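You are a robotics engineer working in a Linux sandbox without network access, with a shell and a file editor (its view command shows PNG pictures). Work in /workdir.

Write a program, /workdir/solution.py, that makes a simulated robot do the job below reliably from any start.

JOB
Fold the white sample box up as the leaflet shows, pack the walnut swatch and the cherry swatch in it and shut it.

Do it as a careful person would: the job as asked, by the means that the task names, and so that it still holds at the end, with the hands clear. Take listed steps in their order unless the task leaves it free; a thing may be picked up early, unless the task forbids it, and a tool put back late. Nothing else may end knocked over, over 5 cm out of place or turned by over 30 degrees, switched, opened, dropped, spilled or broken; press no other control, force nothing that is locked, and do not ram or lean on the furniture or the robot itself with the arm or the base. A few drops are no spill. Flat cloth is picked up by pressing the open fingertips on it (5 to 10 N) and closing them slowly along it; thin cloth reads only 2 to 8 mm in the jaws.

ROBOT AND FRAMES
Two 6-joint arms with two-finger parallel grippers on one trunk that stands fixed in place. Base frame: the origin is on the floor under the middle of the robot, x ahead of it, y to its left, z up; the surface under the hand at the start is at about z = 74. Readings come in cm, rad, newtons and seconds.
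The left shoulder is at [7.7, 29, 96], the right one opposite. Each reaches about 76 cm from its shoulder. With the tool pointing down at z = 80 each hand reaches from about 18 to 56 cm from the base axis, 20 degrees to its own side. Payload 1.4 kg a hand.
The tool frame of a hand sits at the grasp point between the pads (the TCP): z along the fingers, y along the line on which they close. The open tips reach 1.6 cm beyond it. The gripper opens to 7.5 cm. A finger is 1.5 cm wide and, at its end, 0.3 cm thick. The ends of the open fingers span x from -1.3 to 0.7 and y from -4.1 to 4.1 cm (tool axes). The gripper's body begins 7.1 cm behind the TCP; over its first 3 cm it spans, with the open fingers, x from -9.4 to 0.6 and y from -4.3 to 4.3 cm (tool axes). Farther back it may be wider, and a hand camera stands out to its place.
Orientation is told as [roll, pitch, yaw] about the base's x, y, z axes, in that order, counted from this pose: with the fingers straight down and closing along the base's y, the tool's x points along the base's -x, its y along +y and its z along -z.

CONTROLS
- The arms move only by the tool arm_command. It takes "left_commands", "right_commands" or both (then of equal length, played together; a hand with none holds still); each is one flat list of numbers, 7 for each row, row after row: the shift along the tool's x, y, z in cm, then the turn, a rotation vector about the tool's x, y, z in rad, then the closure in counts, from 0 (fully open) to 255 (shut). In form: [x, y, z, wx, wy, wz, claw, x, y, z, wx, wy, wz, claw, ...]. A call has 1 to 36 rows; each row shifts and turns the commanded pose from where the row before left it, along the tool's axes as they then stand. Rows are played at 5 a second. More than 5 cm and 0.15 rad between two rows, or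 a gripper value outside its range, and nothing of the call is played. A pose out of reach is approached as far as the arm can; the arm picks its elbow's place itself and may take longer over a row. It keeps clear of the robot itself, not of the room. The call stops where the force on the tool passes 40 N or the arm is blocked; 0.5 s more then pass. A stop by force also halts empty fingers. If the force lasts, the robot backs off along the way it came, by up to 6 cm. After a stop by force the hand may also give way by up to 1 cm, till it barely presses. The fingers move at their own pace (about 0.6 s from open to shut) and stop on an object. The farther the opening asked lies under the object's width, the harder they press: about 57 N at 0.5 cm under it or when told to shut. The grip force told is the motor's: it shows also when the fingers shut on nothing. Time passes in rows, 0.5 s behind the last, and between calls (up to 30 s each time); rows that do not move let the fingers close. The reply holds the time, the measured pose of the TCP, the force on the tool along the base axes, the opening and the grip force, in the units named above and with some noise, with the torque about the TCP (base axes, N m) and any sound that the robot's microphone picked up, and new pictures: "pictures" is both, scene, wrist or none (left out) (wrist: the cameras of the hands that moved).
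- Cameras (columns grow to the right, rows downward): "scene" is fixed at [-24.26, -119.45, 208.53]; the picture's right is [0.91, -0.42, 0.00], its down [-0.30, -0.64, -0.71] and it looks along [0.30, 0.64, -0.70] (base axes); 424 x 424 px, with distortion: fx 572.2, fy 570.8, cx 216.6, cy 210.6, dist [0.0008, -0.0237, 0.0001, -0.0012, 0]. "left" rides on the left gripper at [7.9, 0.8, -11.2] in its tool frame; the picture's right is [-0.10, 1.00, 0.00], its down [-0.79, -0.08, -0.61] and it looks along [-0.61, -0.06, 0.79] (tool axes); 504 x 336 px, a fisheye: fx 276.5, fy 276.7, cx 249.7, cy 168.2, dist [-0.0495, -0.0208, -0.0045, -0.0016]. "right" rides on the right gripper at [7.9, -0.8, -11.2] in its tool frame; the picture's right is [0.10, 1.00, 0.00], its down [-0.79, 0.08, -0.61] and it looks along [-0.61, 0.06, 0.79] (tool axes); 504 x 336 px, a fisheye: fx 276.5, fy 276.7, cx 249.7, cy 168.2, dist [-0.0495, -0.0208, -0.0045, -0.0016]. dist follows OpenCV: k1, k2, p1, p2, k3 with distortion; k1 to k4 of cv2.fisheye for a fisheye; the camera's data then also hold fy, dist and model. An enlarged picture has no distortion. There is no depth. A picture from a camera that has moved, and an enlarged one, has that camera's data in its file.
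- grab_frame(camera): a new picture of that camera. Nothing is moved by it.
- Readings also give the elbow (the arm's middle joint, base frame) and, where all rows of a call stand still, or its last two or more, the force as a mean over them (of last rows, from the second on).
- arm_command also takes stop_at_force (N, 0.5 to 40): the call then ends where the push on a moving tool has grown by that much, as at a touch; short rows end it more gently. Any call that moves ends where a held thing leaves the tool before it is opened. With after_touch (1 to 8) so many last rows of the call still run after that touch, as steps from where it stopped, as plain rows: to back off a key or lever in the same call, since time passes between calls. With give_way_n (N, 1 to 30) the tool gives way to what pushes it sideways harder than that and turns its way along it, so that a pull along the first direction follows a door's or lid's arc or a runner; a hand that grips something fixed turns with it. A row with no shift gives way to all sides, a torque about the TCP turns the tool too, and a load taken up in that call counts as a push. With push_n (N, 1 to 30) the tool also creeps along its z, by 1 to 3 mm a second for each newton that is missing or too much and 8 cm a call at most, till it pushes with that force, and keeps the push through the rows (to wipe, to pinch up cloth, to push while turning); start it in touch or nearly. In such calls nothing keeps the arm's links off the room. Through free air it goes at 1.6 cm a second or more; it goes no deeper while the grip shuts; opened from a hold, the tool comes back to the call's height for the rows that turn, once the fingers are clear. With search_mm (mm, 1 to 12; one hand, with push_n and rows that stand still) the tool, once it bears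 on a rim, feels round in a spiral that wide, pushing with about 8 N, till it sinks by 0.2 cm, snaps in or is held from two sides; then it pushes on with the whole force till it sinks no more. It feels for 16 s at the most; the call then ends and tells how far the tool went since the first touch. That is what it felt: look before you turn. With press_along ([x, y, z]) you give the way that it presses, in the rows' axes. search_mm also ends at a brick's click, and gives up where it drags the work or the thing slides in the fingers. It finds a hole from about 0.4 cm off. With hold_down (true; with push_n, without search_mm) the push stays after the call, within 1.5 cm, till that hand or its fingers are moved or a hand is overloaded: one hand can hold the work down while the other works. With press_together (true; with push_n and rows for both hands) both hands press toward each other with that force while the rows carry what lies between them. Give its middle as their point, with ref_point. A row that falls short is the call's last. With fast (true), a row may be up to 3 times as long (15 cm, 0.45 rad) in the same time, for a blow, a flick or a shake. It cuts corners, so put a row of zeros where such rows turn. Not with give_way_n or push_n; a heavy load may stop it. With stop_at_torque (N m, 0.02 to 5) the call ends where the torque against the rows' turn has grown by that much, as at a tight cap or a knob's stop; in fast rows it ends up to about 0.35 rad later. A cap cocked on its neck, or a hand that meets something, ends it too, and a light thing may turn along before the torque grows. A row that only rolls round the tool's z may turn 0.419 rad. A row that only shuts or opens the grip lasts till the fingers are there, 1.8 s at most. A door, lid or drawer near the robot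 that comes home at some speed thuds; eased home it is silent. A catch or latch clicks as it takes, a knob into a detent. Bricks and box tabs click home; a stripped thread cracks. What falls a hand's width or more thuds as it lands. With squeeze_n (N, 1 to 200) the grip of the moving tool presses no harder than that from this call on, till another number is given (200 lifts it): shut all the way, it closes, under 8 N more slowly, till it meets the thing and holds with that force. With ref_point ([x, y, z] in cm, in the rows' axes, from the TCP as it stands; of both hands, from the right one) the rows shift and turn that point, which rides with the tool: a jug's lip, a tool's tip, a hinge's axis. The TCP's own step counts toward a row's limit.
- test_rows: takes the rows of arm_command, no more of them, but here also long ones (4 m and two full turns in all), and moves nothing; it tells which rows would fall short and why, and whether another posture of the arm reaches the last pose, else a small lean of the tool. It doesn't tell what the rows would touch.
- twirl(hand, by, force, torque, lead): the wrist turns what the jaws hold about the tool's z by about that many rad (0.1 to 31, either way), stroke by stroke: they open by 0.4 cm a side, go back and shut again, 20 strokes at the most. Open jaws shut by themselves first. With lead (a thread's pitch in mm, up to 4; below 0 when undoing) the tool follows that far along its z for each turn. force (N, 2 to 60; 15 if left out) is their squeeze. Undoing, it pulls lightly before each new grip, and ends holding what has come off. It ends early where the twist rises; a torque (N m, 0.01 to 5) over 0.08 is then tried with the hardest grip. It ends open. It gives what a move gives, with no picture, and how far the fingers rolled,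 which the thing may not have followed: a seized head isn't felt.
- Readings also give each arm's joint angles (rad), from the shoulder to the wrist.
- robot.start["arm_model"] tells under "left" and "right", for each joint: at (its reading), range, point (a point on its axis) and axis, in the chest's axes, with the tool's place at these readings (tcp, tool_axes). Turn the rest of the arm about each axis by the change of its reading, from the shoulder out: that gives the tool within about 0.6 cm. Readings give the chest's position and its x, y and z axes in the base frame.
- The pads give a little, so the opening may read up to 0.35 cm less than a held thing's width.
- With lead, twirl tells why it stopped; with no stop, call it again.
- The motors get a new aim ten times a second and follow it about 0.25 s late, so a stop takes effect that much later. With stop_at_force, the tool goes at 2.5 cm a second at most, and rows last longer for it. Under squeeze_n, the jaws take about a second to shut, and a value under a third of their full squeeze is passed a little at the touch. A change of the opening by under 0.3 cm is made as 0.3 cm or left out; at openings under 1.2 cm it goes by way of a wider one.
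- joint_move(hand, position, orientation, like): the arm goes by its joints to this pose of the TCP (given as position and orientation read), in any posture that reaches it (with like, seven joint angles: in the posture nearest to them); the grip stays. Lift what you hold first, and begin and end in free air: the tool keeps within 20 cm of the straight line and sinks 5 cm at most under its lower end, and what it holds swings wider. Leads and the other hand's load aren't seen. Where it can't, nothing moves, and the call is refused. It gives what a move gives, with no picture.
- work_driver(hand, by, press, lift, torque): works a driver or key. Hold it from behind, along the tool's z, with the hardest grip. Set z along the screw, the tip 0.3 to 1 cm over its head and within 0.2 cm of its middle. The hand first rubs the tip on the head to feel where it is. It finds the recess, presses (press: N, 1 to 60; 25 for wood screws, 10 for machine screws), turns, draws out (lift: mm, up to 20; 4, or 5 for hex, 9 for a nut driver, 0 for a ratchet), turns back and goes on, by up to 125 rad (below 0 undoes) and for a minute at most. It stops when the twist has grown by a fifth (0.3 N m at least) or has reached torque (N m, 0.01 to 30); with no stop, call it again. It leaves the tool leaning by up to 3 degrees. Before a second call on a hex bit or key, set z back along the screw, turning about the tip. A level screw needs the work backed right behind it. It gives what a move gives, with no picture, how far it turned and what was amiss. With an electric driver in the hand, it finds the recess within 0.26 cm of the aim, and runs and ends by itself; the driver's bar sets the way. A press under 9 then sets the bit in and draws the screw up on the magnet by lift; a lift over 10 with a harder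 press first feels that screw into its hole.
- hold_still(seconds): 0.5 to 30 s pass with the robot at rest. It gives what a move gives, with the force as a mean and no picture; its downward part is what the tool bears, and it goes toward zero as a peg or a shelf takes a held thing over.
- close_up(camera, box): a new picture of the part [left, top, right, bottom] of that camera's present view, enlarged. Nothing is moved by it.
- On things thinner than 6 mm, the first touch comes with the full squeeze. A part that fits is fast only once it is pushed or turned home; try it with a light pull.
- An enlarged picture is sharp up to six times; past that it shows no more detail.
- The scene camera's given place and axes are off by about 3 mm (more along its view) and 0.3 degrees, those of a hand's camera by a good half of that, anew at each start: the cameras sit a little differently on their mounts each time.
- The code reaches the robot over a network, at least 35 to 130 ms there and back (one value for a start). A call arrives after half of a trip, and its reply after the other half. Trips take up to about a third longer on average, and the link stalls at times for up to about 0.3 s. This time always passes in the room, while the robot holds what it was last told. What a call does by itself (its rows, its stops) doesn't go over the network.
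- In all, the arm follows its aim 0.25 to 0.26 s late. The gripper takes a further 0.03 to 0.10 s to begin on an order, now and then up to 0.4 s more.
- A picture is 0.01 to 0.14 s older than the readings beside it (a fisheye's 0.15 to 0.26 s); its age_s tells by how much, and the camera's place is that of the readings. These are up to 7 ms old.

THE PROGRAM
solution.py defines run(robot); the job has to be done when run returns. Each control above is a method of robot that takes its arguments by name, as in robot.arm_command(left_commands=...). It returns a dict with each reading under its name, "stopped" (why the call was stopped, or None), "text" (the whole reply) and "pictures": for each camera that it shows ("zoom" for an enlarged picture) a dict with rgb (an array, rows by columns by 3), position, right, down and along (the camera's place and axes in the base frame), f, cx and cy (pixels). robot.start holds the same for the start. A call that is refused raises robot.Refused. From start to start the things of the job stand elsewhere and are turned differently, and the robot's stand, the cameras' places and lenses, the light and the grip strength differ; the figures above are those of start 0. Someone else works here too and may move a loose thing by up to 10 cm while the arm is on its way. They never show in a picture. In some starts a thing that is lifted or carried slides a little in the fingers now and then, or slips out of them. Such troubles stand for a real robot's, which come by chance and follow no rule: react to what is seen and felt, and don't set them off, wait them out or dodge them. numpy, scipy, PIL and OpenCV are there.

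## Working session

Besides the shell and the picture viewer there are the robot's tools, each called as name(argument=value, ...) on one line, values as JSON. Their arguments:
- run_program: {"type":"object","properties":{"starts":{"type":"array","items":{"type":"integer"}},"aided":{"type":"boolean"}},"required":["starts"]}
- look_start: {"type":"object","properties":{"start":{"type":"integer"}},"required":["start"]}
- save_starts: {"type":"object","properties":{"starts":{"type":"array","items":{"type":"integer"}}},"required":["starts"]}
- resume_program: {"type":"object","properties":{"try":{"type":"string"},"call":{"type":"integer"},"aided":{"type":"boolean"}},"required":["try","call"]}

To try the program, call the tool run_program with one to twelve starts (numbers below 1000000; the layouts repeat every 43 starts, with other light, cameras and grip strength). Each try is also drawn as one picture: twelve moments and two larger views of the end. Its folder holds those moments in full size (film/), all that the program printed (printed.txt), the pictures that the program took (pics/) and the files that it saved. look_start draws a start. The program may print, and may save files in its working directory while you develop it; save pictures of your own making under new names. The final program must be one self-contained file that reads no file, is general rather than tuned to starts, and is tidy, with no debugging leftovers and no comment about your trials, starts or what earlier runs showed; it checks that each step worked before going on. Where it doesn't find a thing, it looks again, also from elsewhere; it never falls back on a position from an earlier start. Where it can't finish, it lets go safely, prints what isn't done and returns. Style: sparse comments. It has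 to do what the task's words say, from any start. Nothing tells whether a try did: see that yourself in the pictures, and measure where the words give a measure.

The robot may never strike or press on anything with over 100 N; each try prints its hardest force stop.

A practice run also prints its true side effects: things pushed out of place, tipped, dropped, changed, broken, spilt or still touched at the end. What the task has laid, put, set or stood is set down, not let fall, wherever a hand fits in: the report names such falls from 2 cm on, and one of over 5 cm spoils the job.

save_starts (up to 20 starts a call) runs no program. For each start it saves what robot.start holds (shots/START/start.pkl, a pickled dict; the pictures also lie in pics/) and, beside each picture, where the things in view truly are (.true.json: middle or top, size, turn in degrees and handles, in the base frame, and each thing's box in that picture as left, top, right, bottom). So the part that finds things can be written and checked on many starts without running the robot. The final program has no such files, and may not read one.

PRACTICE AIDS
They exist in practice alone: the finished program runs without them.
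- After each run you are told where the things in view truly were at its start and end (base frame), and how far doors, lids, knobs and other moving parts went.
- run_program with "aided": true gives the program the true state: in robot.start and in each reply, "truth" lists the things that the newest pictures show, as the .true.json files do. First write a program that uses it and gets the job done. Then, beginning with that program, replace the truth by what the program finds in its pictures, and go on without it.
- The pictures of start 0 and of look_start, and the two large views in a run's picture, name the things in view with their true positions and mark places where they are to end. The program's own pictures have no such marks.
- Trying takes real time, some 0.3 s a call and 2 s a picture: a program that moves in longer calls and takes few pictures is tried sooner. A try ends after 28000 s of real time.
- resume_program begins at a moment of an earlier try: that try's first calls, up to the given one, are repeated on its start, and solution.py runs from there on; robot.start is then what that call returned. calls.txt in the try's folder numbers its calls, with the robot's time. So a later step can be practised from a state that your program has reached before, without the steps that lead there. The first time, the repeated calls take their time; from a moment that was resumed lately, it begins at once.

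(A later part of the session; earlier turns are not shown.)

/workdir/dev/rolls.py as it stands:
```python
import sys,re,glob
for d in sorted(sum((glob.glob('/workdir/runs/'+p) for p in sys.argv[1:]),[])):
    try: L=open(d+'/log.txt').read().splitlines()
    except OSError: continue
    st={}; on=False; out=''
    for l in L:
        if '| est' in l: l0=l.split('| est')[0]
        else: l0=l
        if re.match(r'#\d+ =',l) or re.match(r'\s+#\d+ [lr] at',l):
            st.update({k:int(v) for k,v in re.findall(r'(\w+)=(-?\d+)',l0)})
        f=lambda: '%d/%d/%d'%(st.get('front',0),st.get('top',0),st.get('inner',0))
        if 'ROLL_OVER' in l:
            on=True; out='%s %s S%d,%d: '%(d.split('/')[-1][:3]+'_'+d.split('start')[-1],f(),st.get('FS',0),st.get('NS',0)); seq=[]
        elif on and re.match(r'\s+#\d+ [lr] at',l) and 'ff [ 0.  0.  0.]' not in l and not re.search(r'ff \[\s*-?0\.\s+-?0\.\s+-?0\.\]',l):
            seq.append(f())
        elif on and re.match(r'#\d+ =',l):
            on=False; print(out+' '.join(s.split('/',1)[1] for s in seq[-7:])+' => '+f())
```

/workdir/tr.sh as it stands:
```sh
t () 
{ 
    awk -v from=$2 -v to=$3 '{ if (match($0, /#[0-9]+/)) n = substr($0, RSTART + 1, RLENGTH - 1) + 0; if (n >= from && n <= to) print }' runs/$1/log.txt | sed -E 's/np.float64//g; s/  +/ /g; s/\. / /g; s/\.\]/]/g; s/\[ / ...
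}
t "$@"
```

```bash
cd /workdir; python3 - '083*' < dev/rolls.py | cut -c1-100 | awk 'seen[$1]++<3'; for s in 87 103 93; do echo; bash tr.sh 083_start$s 0 9999 140 | grep -m1 -A24 "ROLL_OVER" | grep -v " l at\|look l\|ff \[0 0 0\]"; done
```

```text
083_103 50/32/14 S85,88: 36/14 50/15 56/17 68/19 79/19 99/32 99/38 => 52/53/16
083_103 52/53/16 S89,90: 79/22 91/24 98/32 98/34 98/50 98/61 98/61 => 52/56/38
083_103 14/10/21 S89,90: 41/41 45/44 72/47 97/50 98/58 98/58 98/58 => 51/56/31
083_104 48/42/16 S89,90: 63/18 59/18 69/18 90/21 93/16 95/13 95/13 => 50/53/16
083_104 50/53/16 S90,90: 79/20 77/20 80/18 90/19 90/19 90/19 90/19 => 50/53/16
083_104 50/53/16 S90,90: 81/21 86/27 81/33 81/33 80/35 73/44 79/36 => 50/53/20
083_106 51/35/14 S87,92: 48/16 56/19 66/22 79/22 94/22 99/31 99/39 => 52/53/17
083_106 52/53/17 S87,91: 70/20 76/20 96/20 98/24 98/36 98/42 98/47 => 52/58/32
083_106 15/7/22 S87,91: 53/39 63/36 92/44 98/52 98/57 98/57 98/57 => 52/57/34
083_108 49/40/15 S90,89: 58/17 58/19 76/19 91/13 97/13 97/16 99/16 => 52/54/15
083_108 52/54/15 S90,90: 85/27 83/30 79/38 92/65 98/60 98/60 95/64 => 52/56/40
083_108 15/13/21 S90,91: 47/46 64/50 84/59 98/55 98/61 98/61 98/61 => 50/56/32
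083_109 51/39/13 S91,89: 50/13 54/15 54/16 63/15 96/13 98/13 98/15 => 52/54/13
083_109 52/54/13 S91,89: 81/16 78/17 85/15 93/18 93/13 94/13 94/13 => 52/54/13
083_109 52/54/13 S91,89: 84/17 89/21 92/19 99/28 99/28 99/39 99/50 => 52/58/22
083_111 48/41/15 S91,90: 63/20 74/17 46/14 46/14 46/14 48/14 46/14 => 50/46/15
083_111 50/46/15 S91,90: 62/18 81/19 50/14 50/14 50/14 50/14 50/14 => 51/50/15
083_111 51/50/15 S91,90: 80/19 82/21 93/21 98/29 98/29 98/40 98/48 => 51/57/22
083_112 48/34/13 S87,89: 54/16 58/18 48/13 48/13 48/13 48/13 48/13 => 51/48/13
083_112 51/48/13 S88,90: 63/16 76/15 92/21 92/20 99/28 99/35 99/35 => 52/58/31
083_112 15/10/20 S89,91: 44/33 51/38 78/39 98/39 98/57 98/57 98/57 => 52/56/34
083_113 49/43/14 S90,90: 68/18 60/18 61/18 87/17 98/20 98/32 98/41 => 51/54/18
083_113 51/54/18 S90,90: 79/24 89/26 85/41 98/42 98/60 98/60 98/60 => 52/57/36
083_113 14/8/22 S90,90: 44/38 52/40 78/40 98/46 98/57 98/57 98/57 => 52/57/32
083_115 50/34/16 S87,88: 40/16 48/17 54/18 72/21 91/21 99/35 99/43 => 52/54/19
083_115 52/54/19 S90,90: 79/26 90/28 98/42 98/43 98/60 98/60 98/60 => 52/57/35
083_115 15/7/23 S90,90: 47/41 60/43 85/49 98/52 98/60 98/60 98/60 => 50/56/35
083_119 50/37/15 S88,88: 53/18 53/19 61/17 76/17 96/17 98/17 98/17 => 52/54/15
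083_119 52/54/15 S90,90: 88/22 86/26 88/18 73/16 84/16 92/16 98/16 => 25/55/15
083_119 37/55/15 S90,90: 87/21 92/21 92/32 98/32 98/43 98/60 98/60 => 51/57/36
083_87 48/37/14 S88,88: 47/14 53/16 58/17 77/19 97/20 99/30 99/37 => 52/54/16
083_87 52/54/16 S90,90: 82/20 80/21 80/19 90/19 90/19 92/16 92/15 => 51/54/16
083_87 51/54/16 S90,90: 81/20 71/20 77/19 92/19 98/19 98/19 98/19 => 52/56/16
083_93 50/34/14 S86,92: 40/14 53/16 55/18 76/20 91/20 99/32 99/40 => 52/53/17
083_93 52/53/17 S86,91: 73/21 79/21 97/21 54/17 54/17 54/17 54/17 => 52/54/17
083_93 52/54/17 S86,91: 79/22 79/20 92/20 98/27 98/39 98/60 98/60 => 52/57/36

#377 ROLL_OVER front wall: right (-2.2, -1, 14, True) merit 1.44 help (('base', 0, 5.5), 25, 0.0, 315, 35, -90)
 #383 look r 129/46 err(-0.1 0.1 0) FS=91/88 FFE=84/89
 #386 r at [-2.2 -10.5 5.9] lag [0 -0.2 -0.2] F [0 2 -2] ff [0 2 -1] w2.7 front=52 (41.1, 9.8, 2.0)
 #387 r at [-2.2 -9.8 5.8] lag [0 0.1 0.1] F [0 2 -1] ff [0 2 -1] w4.0 front=58 (41.1, 9.8, 2.0)
 #388 r at [-2.3 -9.2 5.7] lag [0.1 0.3 0.3] F [0 3 -2] ff [0 2 -2] w4.4 top=39 front=66 (41.1, 9.8, 2.0)
 #389 r at [-2.3 -8.1 5.8] lag [0.1 0.1 0.2] F [0 2 -2] ff [0 1 -3] w4.4 top=43 front=75 (41.1, 9.8, 2.0)
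 #390 r at [-2.4 -7.3 5.7] lag [0.2 0.2 0.1] F [0 2 -3] ff [0 1 -3] w4.4 top=47 front=82 (41.1, 9.8, 2.0)
 #391 r at [-2.3 -8 3.7] lag [0.1 -0.4 -0.2] F [1 4 -5] ff [0 3 -3] w2.4 NFE=90 inner=16 top=53 front=91 (41.1, 9.8, 2.0)
 #392 r at [-2.2 -7.6 4.1] lag [0 -0.7 -0.7] F [1 1 -8] ff [0 3 -7] w1.9 inner=17 top=58 (41.1, 9.8, 2.0)
 #393 r at [-2.3 -7.7 4.2] lag [0.1 -0.6 -0.8] F [1 0 -13] ff [0 2 -13] w1.3 inner=19 top=77 FS=89 (41.1, 9.8, 2.0)
 #394 r at [-2.3 -7.6 4.1] lag [0.1 -0.7 -1.1] F [1 1 -21] ff [0 2 -18] w1.3 NS=90 inner=20 top=97 FS=90 (41.1, 9.8, 2.0)
 #395 r at [-2.2 -7.4 4.1] lag [0 -0.9 -1.9] F [2 1 -25] ff [0 2 -20] w1.4 inner=30 top=99 (41.1, 9.8, 2.0)
 #396 r at [-2.2 -7.4 4.1] lag [0 -0.9 -2.5] F [3 0 -22] ff [0 2 -16] w1.4 inner=37 (41.1, 9.8, 2.0)
#396 TROUBLE Trouble('the card does not give way') t=650 front=90 top=99 inner=37 FS=90 FFE=90 FBE=89 NS=90 NFE=90 NBE=88 (41.1, 9.8, 74.1, 
 #404 NARROW front [54 46 25] true [52 54 16] eye [-13 -16 25] 895/27 881/35 686/57* 572/190*
#404 = t=662 front=52 top=54 inner=16 FS=90 FFE=89 FBE=89 NS=90 NFE=89 NBE=88 (41.2, 9.8, 74.1, 2.0, 0) | est err(-0.0 0.2 0) inner=25/16 to
#404 ROLL_OVER front wall: right (-2.2, -1, 14, True) merit 1.43 help (('base', 0, 5.5), 25, 0.0, 315, 35, -90)
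 #411 look r 165/29 err(-0.1 0.3 0) inner=25/16 top=46/54 FFE=84/89

#377 ROLL_OVER front wall: right (-2.2, -1, 14, True) merit 1.42 help (('base', 0, 5.5), 25, 0.0, 315, 35, -90)
 #383 look r 126/68 err(0.5 0.2 -0) FS=89/85 FFE=84/89
 #387 r at [-2 -10.3 6.2] lag [-0.2 -0.4 -0.4] F [0 1 -0] ff [0 2 -1] w2.7 front=57 top=33 (40.1, 10.4, 3.0)
 #388 r at [-2.4 -9.9 5.7] lag [0.2 0.1 0.3] F [0 1 -1] ff [0 2 -1] w4.1 front=63 (40.1, 10.4, 3.0)
 #389 r at [-2.5 -8.9 5.8] lag [0.3 0 0.3] F [0 0 0] ff [0 2 -2] w4.4 front=72 (40.1, 10.4, 3.0)
 #390 r at [-2.5 -8.3 5.9] lag [0.3 0.3 0.2] F [0 2 -1] ff [0 2 -2] w4.4 front=78 (40.1, 10.4, 3.0)
 #391 r at [-2.5 -7.3 5.7] lag [0.3 0.2 0.2] F [1 2 -3] ff [0 1 -3] w4.4 front=87 top=36 (40.1, 10.4, 3.0)
 #392 r at [-2.4 -8.4 3.8] lag [0.2 0.1 -0.2] F [1 5 -5] ff [0 3 -3] w2.4 front=91 NFE=94 top=50 inner=15 FFE=93 (40.1, 10.4, 3.0)
 #393 r at [-2.2 -7.9 4 ] lag [0 -0.4 -0.7] F [1 5 -9] ff [0 3 -7] w1.8 NFE=95 top=56 inner=17 (40.1, 10.4, 3.0)
 #394 r at [-2.3 -7.8 4.3] lag [0.1 -0.5 -0.9] F [1 1 -14] ff [0 2 -13] w1.5 NFE=96 top=68 inner=19 FFE=96 (40.1, 10.4, 3.0)
 #395 r at [-2.3 -7.8 4.3] lag [0.1 -0.5 -1.3] F [1 2 -22] ff [0 2 -18] w1.4 top=79 FS=88 (40.1, 10.4, 3.0)
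 !! #396 arm_command stopped in row 2 (right hand): the held thing left the tool; the commanded pose is now the measured one
 #398 r at [-2.1 -7.4 4 ] lag [-0.1 -0.9 -1.8] F [2 2 -24] ff [0 2 -20] w1.5 NS=90 NFE=90 top=99 inner=32 FS=90 FFE=90 (40.1, 10.7, 3.0)
 #399 r at [-2.2 -7.5 3.9] lag [0 -0.9 -2.4] F [2 2 -22] ff [0 2 -16] w1.5 inner=38 (40.1, 10.7, 3.0)
#399 TROUBLE Trouble('the card does not give way') t=629 front=90 top=99 inner=38 FS=90 FFE=90 FBE=90 NS=90 NFE=90 NBE=88 (40.1, 10.7, 74.1,
 #409 NARROW front [53 51 21] true [52 53 16] eye [-14 -16 25] 834/71 834/94 681/81* 561/227*
#409 = t=642 front=52 top=53 inner=16 FS=89 FFE=89 FBE=90 NS=90 NFE=88 NBE=88 (40.2, 10.8, 74.1, 3.0, 0) | est err(0.5 0.1 -0) inner=21/16 F
#409 ROLL_OVER front wall: right (-2.2, -1, 14, True) merit 1.37 help (('base', 0, 5.5), 25, 0.0, 315, 35, -90)

#349 ROLL_OVER front wall: right (0, -1, 0, True) merit 1.50 help (('base', 0, 5.5), 25, 0.0, 270, 35, -90)
 #355 look r 98/38 err(0.7 -0.2 0) 
 #357 r at [0 -10.5 5.8] lag [0 -0.1 0 ] F [0 3 -2] ff [0 2 -1] w2.7 front=56 top=35 (40.8, 6.2, -18.0)
 #358 r at [-0.1 -9.8 5.7] lag [0.1 0.1 0.3] F [0 2 -1] ff [0 2 -1] w4.0 front=63 (40.8, 6.2, -18.0)
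 #359 r at [0 -9 5.9] lag [0 0.2 0.2] F [0 2 -2] ff [0 2 -2] w4.5 front=71 (40.8, 6.2, -18.0)
 #360 r at [0 -8 5.9] lag [0 0 0.2] F [0 3 -3] ff [0 1 -3] w4.5 front=80 top=37 (40.8, 6.2, -18.0)
 #361 r at [0 -7.2 5.7] lag [0 0.1 0.1] F [0 2 -4] ff [0 1 -3] w4.5 front=87 top=40 FFE=89 (40.8, 6.2, -18.0)
 #362 r at [0 -8.4 3.8] lag [0 0.1 -0.2] F [0 6 -7] ff [0 3 -3] w2.5 front=91 top=53 inner=16 FFE=93 (40.8, 6.2, -18.0)
 #363 r at [0.1 -7.9 4.1] lag [-0.1 -0.5 -0.8] F [0 5 -11] ff [0 3 -7] w1.9 NFE=93 top=55 inner=18 (40.8, 6.2, -18.0)
 #364 r at [0.1 -7.7 4.2] lag [-0.1 -0.6 -0.9] F [0 3 -18] ff [0 2 -13] w1.4 NFE=96 top=76 inner=20 FFE=96 (40.8, 6.2, -18.0)
 #365 r at [0.1 -7.8 4.2] lag [-0.1 -0.6 -1.3] F [1 3 -23] ff [0 2 -18] w1.4 top=91 FS=90 FFE=95 (40.8, 6.2, -18.0)
 #366 r at [0.1 -7.7 4.1] lag [-0.1 -0.6 -1.9] F [1 2 -27] ff [0 2 -20] w1.4 NFE=93 top=99 inner=32 FFE=93 (40.8, 6.2, -18.0)
 #367 r at [0.1 -7.7 4 ] lag [-0.1 -0.6 -2.5] F [1 1 -23] ff [0 2 -16] w1.5 inner=40 (40.8, 6.2, -18.0)
#367 TROUBLE Trouble('the card does not give way') t=565 front=91 top=99 inner=40 FS=91 FFE=93 FBE=90 NS=91 NFE=93 NBE=87 (40.8, 6.2, 74.1, 
 #375 NARROW front [55 46 26] true [52 53 17] eye [-5 -15 28] 698/71 699/68 520/74* 424/183*
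#375 = t=579 front=52 top=53 inner=17 FS=86 FFE=88 FBE=90 NS=91 NFE=91 NBE=87 (40.8, 6.2, 74.1, -18.0, 0) | est err(0.5 -0.3 -0) top=46/53 i
#375 ROLL_OVER front wall: right (0, -1, 0, True) merit 1.50 help (('base', 0, 5.5), 25, 0.0, 270, 35, -90)
 #381 look r 139/37 err(0.6 -0.1 0) front=55/52 top=46/53 inner=26/17
 #383 r at [-0.1 -9.8 5.4] lag [0.1 0.1 0.2] F [0 2 -2] ff [0 1 -1] w2.7 front=54 top=59 (40.8, 6.2, -18.0)
```

```bash
cd /workdir; ls; ls old; wc -l src/*; diff -r src old/src_v12; cat mk.sh; grep -a "SPOIL\|SABOTAGE" runs/083_start111/log.txt | head
```

```text
dev
lg.sh
lg2.sh
lg3.sh
lg4.sh
mk.sh
mont.py
old
pics
runs
shots
solution.py
src
start0
tr.sh
view
dbg.py
dev_v3
pry_front.py
src_v1
src_v10
src_v11
src_v12
src_v2
src_v3
src_v4
src_v5
src_v6
src_v7
src_v8
src_v9
    67 src/00_head.py
   174 src/10_blank.py
   176 src/20_arm.py
   182 src/30_see.py
   132 src/35_find.py
   197 src/40_cell.py
   169 src/50_plan.py
   311 src/60_strokes.py
    94 src/65_tasks.py
    79 src/70_hands.py
   253 src/75_eyes.py
   183 src/78_move.py
   282 src/80_job.py
  2299 total
diff -r src/80_job.py old/src_v12/80_job.py
220c220
<                 chore(self.roll_over, fronting, roll_front, True,
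---
>                 chore(self.roll_over, fronting, roll_front, self.limp or curled,
cat src/[0-8]*.py dev/dbg.py "$@" > solution.py
SPOIL 1
#1022 TROUBLE Trouble('SABOTAGE') t=1690 front=89 top=94 inner=85 back=90 lid=63 tuck=54 FS=90 FFE=90 FBE=90 FW=92 NS=90 NFE=90 NBE=90 NW=89 (40.0, -10.4, 74.1, 12.0, 0)
```

```bash
cd /workdir; cat src/80_job.py
```

```text
# The job

Chore = namedtuple('Chore', 'do task outcomes')  # the first outcome is the one hoped for


def chore(do, task, *details, outcomes):
    return Chore(do, lambda shape: task(shape, *details), outcomes)


class Job(Mover):
    drives = 0  # how often the rolled wall has been driven down
    limp = False  # the front flap has been rolled up and laid out again
    squeezed = False  # it has been pinched shut since it was last laid out

    def work(self, lines, names):
        """Do the chores that lines(name) says are left, those of a name in one place, moving the box as needed."""
        tries, begun, do = Counter(), None, None
        while pending := {name: line for name in sorted(names, key=lambda name: name != begun) if (line := lines(name))}:
            tasks = {}
            for name, line in pending.items():
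                shape, tasks[name] = self.box.shape(), []
                for _, task, outcomes in line:
                    tasks[name].append(task(shape))
                    shape = shape.folded(outcomes[0])
            name = next((name for name in tasks if self.ease(
                tasks[name], max(FAIR + 0.2 * (name != begun) - 0.25 * tries[name, None], BARE))), None)
            if name and pending[name][0].do == do and tries[name, do] == 3:
                name = None
            begun, course = (name, None) if name else self.best_move(tasks)
            do, _, outcomes = pending[name][0] if name else (None, None, [{}])
            tries[begun, do] += 1
            if tries[begun, do] > 7:
                raise Trouble(f'the {begun} would not stay folded' if name else f'the {begun} is out of reach')
            unchanged = {crease: self.box.angle(crease) for crease in outcomes[0]}
            try:
                if name:
                    task = tasks[name][0]
                    task.liking += self.random.normal(0, 0.1 * (tries[name, do] - 1), len(task.liking))
                    plan = self.plan(task)
                    self.trace_plan(name, do, plan)  # DEV
                    do(task, plan)
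                    self.let_go(*self.arms.values())
                    self.inspect(*outcomes, unchanged)
                elif course and tries[begun, do] != 3:
                    self.relocate(course)
                else:
                    self.clear(-32)
            except (Trouble, self.robot.Refused) as trouble:
                self.trace_trouble(trouble)  # DEV
                self.withdraw()
                if name:
                    self.inspect(unchanged, *outcomes)
                else:
                    self.locate()
            self.trace_done()  # DEV

    def finish(self, lines, names):
        """As work, with a last look at each of these creases, since folding one may have upset another."""
        for _ in range(3):
            self.work(lines, names)
            for name in names:
                self.inspect(*({name: self.box.angle(name) - less} for less in (0, 20, 45)))
            if not any(map(lines, names)):
                return
        raise Trouble('the flaps would not stay folded')

    def prepare(self, task, plan):
        """Set the helping hand and bring the working one to its first step; gives it with its steps."""
        arm, other, shape = plan.arm, self.other(plan.arm), self.box.shape()
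        if plan.help is None:
            self.park(other)
        elif not other.holding:
            self.hold(other, task.helper.way(shape, plan.help)[0])
        self.reach(arm, task.way(shape, plan.option)[0], wait=2)
        self.confirm(arm)
        return arm, task.way(self.box.shape(), plan.option)

    def pinch_up(self, task, plan):
        arm, steps = self.prepare(task, plan)
        self.near(arm, steps[1])
        self.go(arm, steps[2:4], pace=2)
        self.grip(arm, 0, wait=1, touch=True, squeeze_n=18)
        shift = (arm.where(steps[4].point) - steps[4].at) * [1, 1, 0]
        steps = [step._replace(at=step.at + shift) for step in steps]
        self.go_shut(arm, steps[4:9], pace=3)
        self.go(arm, steps[9:], pace=3, wait=2, squeeze_n=200)

    def carry_over(self, task, plan):
        arm, steps = self.prepare(task, plan)
        self.near(arm, steps[1])
        self.go(arm, steps[2:3])
        self.follow({arm: steps[3:-4]}, gain=0.5 if task.stroke is raise_front else 0.7, tries=3)
        self.go(arm, steps[-4:], pace=3, wait=1)

    def turn_ear(self, task, plan):
        arm, steps = self.prepare(task, plan)
        if self.box.angle(plan.option[0]) < 70:
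            self.near(arm, steps[1])
            self.follow({arm: steps[2:9]}, gain=0.5)
            self.go(arm, steps[9:12], pace=3)
        self.go(arm, steps[12:14], pace=3)
        self.follow({arm: steps[14:15] * 2})
        self.go(arm, steps[15:], pace=3, wait=2)

    def roll_over(self, task, plan):
        arm, steps = self.prepare(task, plan)
        self.clicks = self.drives = 0
        self.near(arm, steps[1])
        self.follow({arm: steps[2:-3]}, gain=0.5)
        self.squeezed = True
        for squeeze in (25, 35, 45, 55):
            if arm.width > 1.15:
                self.go_shut(arm, steps[-3:-2], wait=5, squeeze_n=squeeze)
        for squeeze, push in ((12, 14), (6, 10)):
            self.go_shut(arm, [steps[-3]._replace(force=-push * Z)], pace=1.5, wait=4, squeeze_n=squeeze)
        self.go(arm, steps[-2:-1], wait=1, squeeze_n=200)
        self.go(arm, steps[-1:], pace=3, wait=2)

    def unroll(self, task, plan):
        self.limp, self.squeezed = True, False
        self.carry_over(task, plan)

    def lock(self, task, plan):
        arm, steps = self.prepare(task, plan)
        self.near(arm, steps[1])
        for i in (2, 3, 4):
            self.go_shut(arm, steps[i:i + 1], pace=1.5, wait=4, squeeze_n=12)
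            shift = (arm.where(steps[i].point) - steps[i].at) * [1, 1, 0]
            steps = [step._replace(at=step.at + shift) for step in steps]
        self.go(arm, steps[5:6], wait=1, squeeze_n=200)
        self.go(arm, steps[6:8], pace=3, wait=2)
        self.near(arm, steps[8], 0.12)
        for step in steps[9:13]:
            self.go(arm, [step], pace=1.5, wait=2)
            self.trace(arm, step, step.at - arm.where(step.point))  # DEV
            if arm.where()[2] < self.table + WALL - 0.8:
                break
        else:
            self.drives += 1
        self.go(arm, steps[13:], pace=3, wait=2)

    def lift(self, task, plan):
        arm, steps = self.prepare(task, plan)
        self.near(arm, steps[1], 0.3)
        self.grip(arm, 0, wait=0, squeeze_n=9)
        self.follow({arm: steps[3:-4]}, gain=0.4)
        self.go(arm, steps[-4:-2], pace=2.5)
        self.go(arm, steps[-2:], pace=2.5, wait=2, squeeze_n=200)

    def swing(self, task, plan):
        arm, steps = self.prepare(task, plan)
        self.go(arm, steps[1:2], wait=1)
        self.follow({arm: steps[2:-4]}, gain=0.4)
        self.go(arm, steps[-4:], pace=2.5, wait=2)

    def shut(self, task, plan):
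        other, half = self.other(plan.arm), {'lid': 63, 'back': 90, 'tuck': self.box.angle('tuck')}
        self.reach(other, task.helper.way(self.box.shape(), plan.help)[0], wait=2)
        self.confirm(other)
        tuck = task.helper.way(self.box.shape().folded(half), plan.help)
        self.near(other, tuck[1])
        self.go(other, tuck[2:3])
        other.holding = tuck[2]
        arm, swing = self.prepare(task, plan)
        self.go(arm, swing[1:2], wait=1)
        self.follow({arm: swing[2:11]}, gain=0.4)
        other.holding = None
        self.go(other, [tuck[1], *tuck[3:6]], wait=2)
        self.box.expect(half, 4)
        self.box.may_have_moved(0.5, 2)
        self.look(other, half, reach=0)
        if self.box.angle('back') + self.box.angle('lid') < 140:
            raise Trouble('the lid has slipped off the fingers')
        shape = self.box.shape()
        swing, tuck, v = task.way(shape, plan.option), task.helper.way(shape, plan.help), shape.R[0, :, 1]
        self.near(other, tuck[6])
        self.follow({other: tuck[7:9]}, gain=0.5)
        self.go(arm, swing[11:14], pace=3)
        self.near(arm, swing[14])
        backing = [swing[15]._replace(force=-v * (v @ step.force)) for step in tuck[9:-3]]
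        self.follow({other: tuck[9:-3], arm: backing}, gain=0.5)
        self.go(arm, [swing[14], swing[13], swing[16]], pace=3)
        self.near(arm, swing[17], 0.4)
        self.follow({arm: swing[18:]}, pace=2)
        self.follow({other: tuck[-3:]}, pace=2)
        arm.holding = swing[-1]

    def press_flush(self, task, plan):
        arm, steps = self.prepare(task, plan)
        self.near(arm, steps[1])
        for step in steps[2:-2]:
            self.go(arm, [step], pace=1.5, wait=1)
            self.trace(arm, step, step.at - arm.where(step.point))  # DEV
            if arm.where(step.point)[2] < steps[-2].at[2] + 0.15:
                break
        self.go(arm, steps[-2:], pace=2, wait=3)

    def flap_chores(self, name):
        limit, enough, rests = FLAPS[name.split()[-1]]
        ears = [ear for ear in EARS if BLANK[ear][0] == name]
        outcomes = [{name: rest} | dict.fromkeys(ears, bent) for rest, bent in rests]
        line = [chore(self.pinch_up, nipping, name, outcomes=[{name: 14}]),
                chore(self.carry_over, sweeping, name, limit, outcomes=outcomes)]
        return line[np.searchsorted([RAISED, enough], self.box.angle(name)):]

    def ear_chores(self, name):
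        side = BLANK[name][0]
        done = self.box.angle(name) > 70 and (self.box.angle(side) > 78 or 'back' in name)
        outcomes = [{name: ear, side: wall} for ear, wall in ((90, 87), (90, 68), (60, 85), (25, 85))]
        return [] if done else [chore(self.turn_ear, turning_in, name, outcomes=outcomes)]

    def front_chores(self, name):
        def folds(*angles):
            return [dict(zip(FRONT, three)) for three in angles]

        front, top, inner = (self.box.angle(name) for name in FRONT)
        curled = top + inner > (80 if self.squeezed else 102)
        line = [chore(self.pinch_up, nipping, 'inner', outcomes=[{'inner': 12}]),
                chore(self.carry_over, fronting, raise_front, outcomes=folds((47, 36, 18), (25, 20, 15))),
                chore(self.roll_over, fronting, roll_front, True,
                      outcomes=folds((90, 79, 100), (51, 48, 63), (52, 56, 26), (20, 28, 40))),
                chore(self.lock, locking, outcomes=folds((90, 88, 91), (51, 52, 61)))]
        if name == 'inner':
            return line[:int(inner < RAISED)]
        if front > 75:
            return [] if self.drives > (0 if self.clicks >= 2 else 2) else line[3:]
        if curled:
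            return [chore(self.unroll, fronting, unroll_front, outcomes=folds((15, 14, 26), (25, 25, 45)))] + line[2:]
        return line[2 if front > 30 or self.limp else int(front + top + inner > RAISED):]

    def lid_chores(self, name):
        def folds(*angles):
            return [dict(zip(LID, some)) for some in angles]

        tuck = self.box.angle('tuck')
        line = [chore(self.lift, lifting, outcomes=folds((14, 0))),
                chore(self.swing, swinging, False, outcomes=folds((34, 0, min(tuck, 46)), (22, 0, tuck))),
                chore(self.shut, swinging, True,
                      outcomes=folds((88, 94, 86), (87, 81, 92), (38, 38, 65), (50, 45, 65), (38, 20, 55))),
                chore(self.press_flush, closing, outcomes=folds((88, 94, 86), (87, 82, 90), (50, 45, 65)))]
        back, lid = self.box.angle('back'), self.box.angle('lid')
        stage = np.searchsorted([RAISED, 25, 160, 177.5] if tuck > 72 else [RAISED, 25], back + lid)
        if name == 'back wall':
            return line[stage:3] if stage < 2 else []
        return line[stage:]

    def steps(self):
        """Yields what is to be done next, and does it."""
        yield 'finding the things'
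        self.survey()
        self.clear(-25)
        yield 'folding the box'
        self.work(self.front_chores, ['inner'])
        self.work(self.flap_chores, SIDES)
        self.finish(self.ear_chores, EARS)
        self.work(self.front_chores, ['front wall'])
        self.finish(self.flap_chores, WINGS + ['tuck'])
        self.work(self.lid_chores, ['back wall'])
        yield 'packing the swatches'
        self.pack()
        yield 'shutting the lid'
        self.work(self.lid_chores, ['lid'])


RAISED = 7
FLAPS = {'side': (180, 78, ((87, -36), (84, -20), (70, 0), (50, 0), (30, 0))),
         'wing': (180, 86, ((93, 0), (75, 0), (55, 0), (35, 0))),
         'tuck': (108, 40, ((53, 0), (35, 0)))}  # how far to bend, where it must stay, where it and its ears may stay


def run(robot):
    job, step = Job(robot), None
    try:
        for step in job.steps():
            pass
    except (Trouble, robot.Refused) as trouble:
        print(f'Not done from {step} on: {trouble}.')
        with suppress(Trouble, robot.Refused):
            job.withdraw()
    for arm in job.arms.values():
        with suppress(Trouble, robot.Refused):
            job.park(arm)
```

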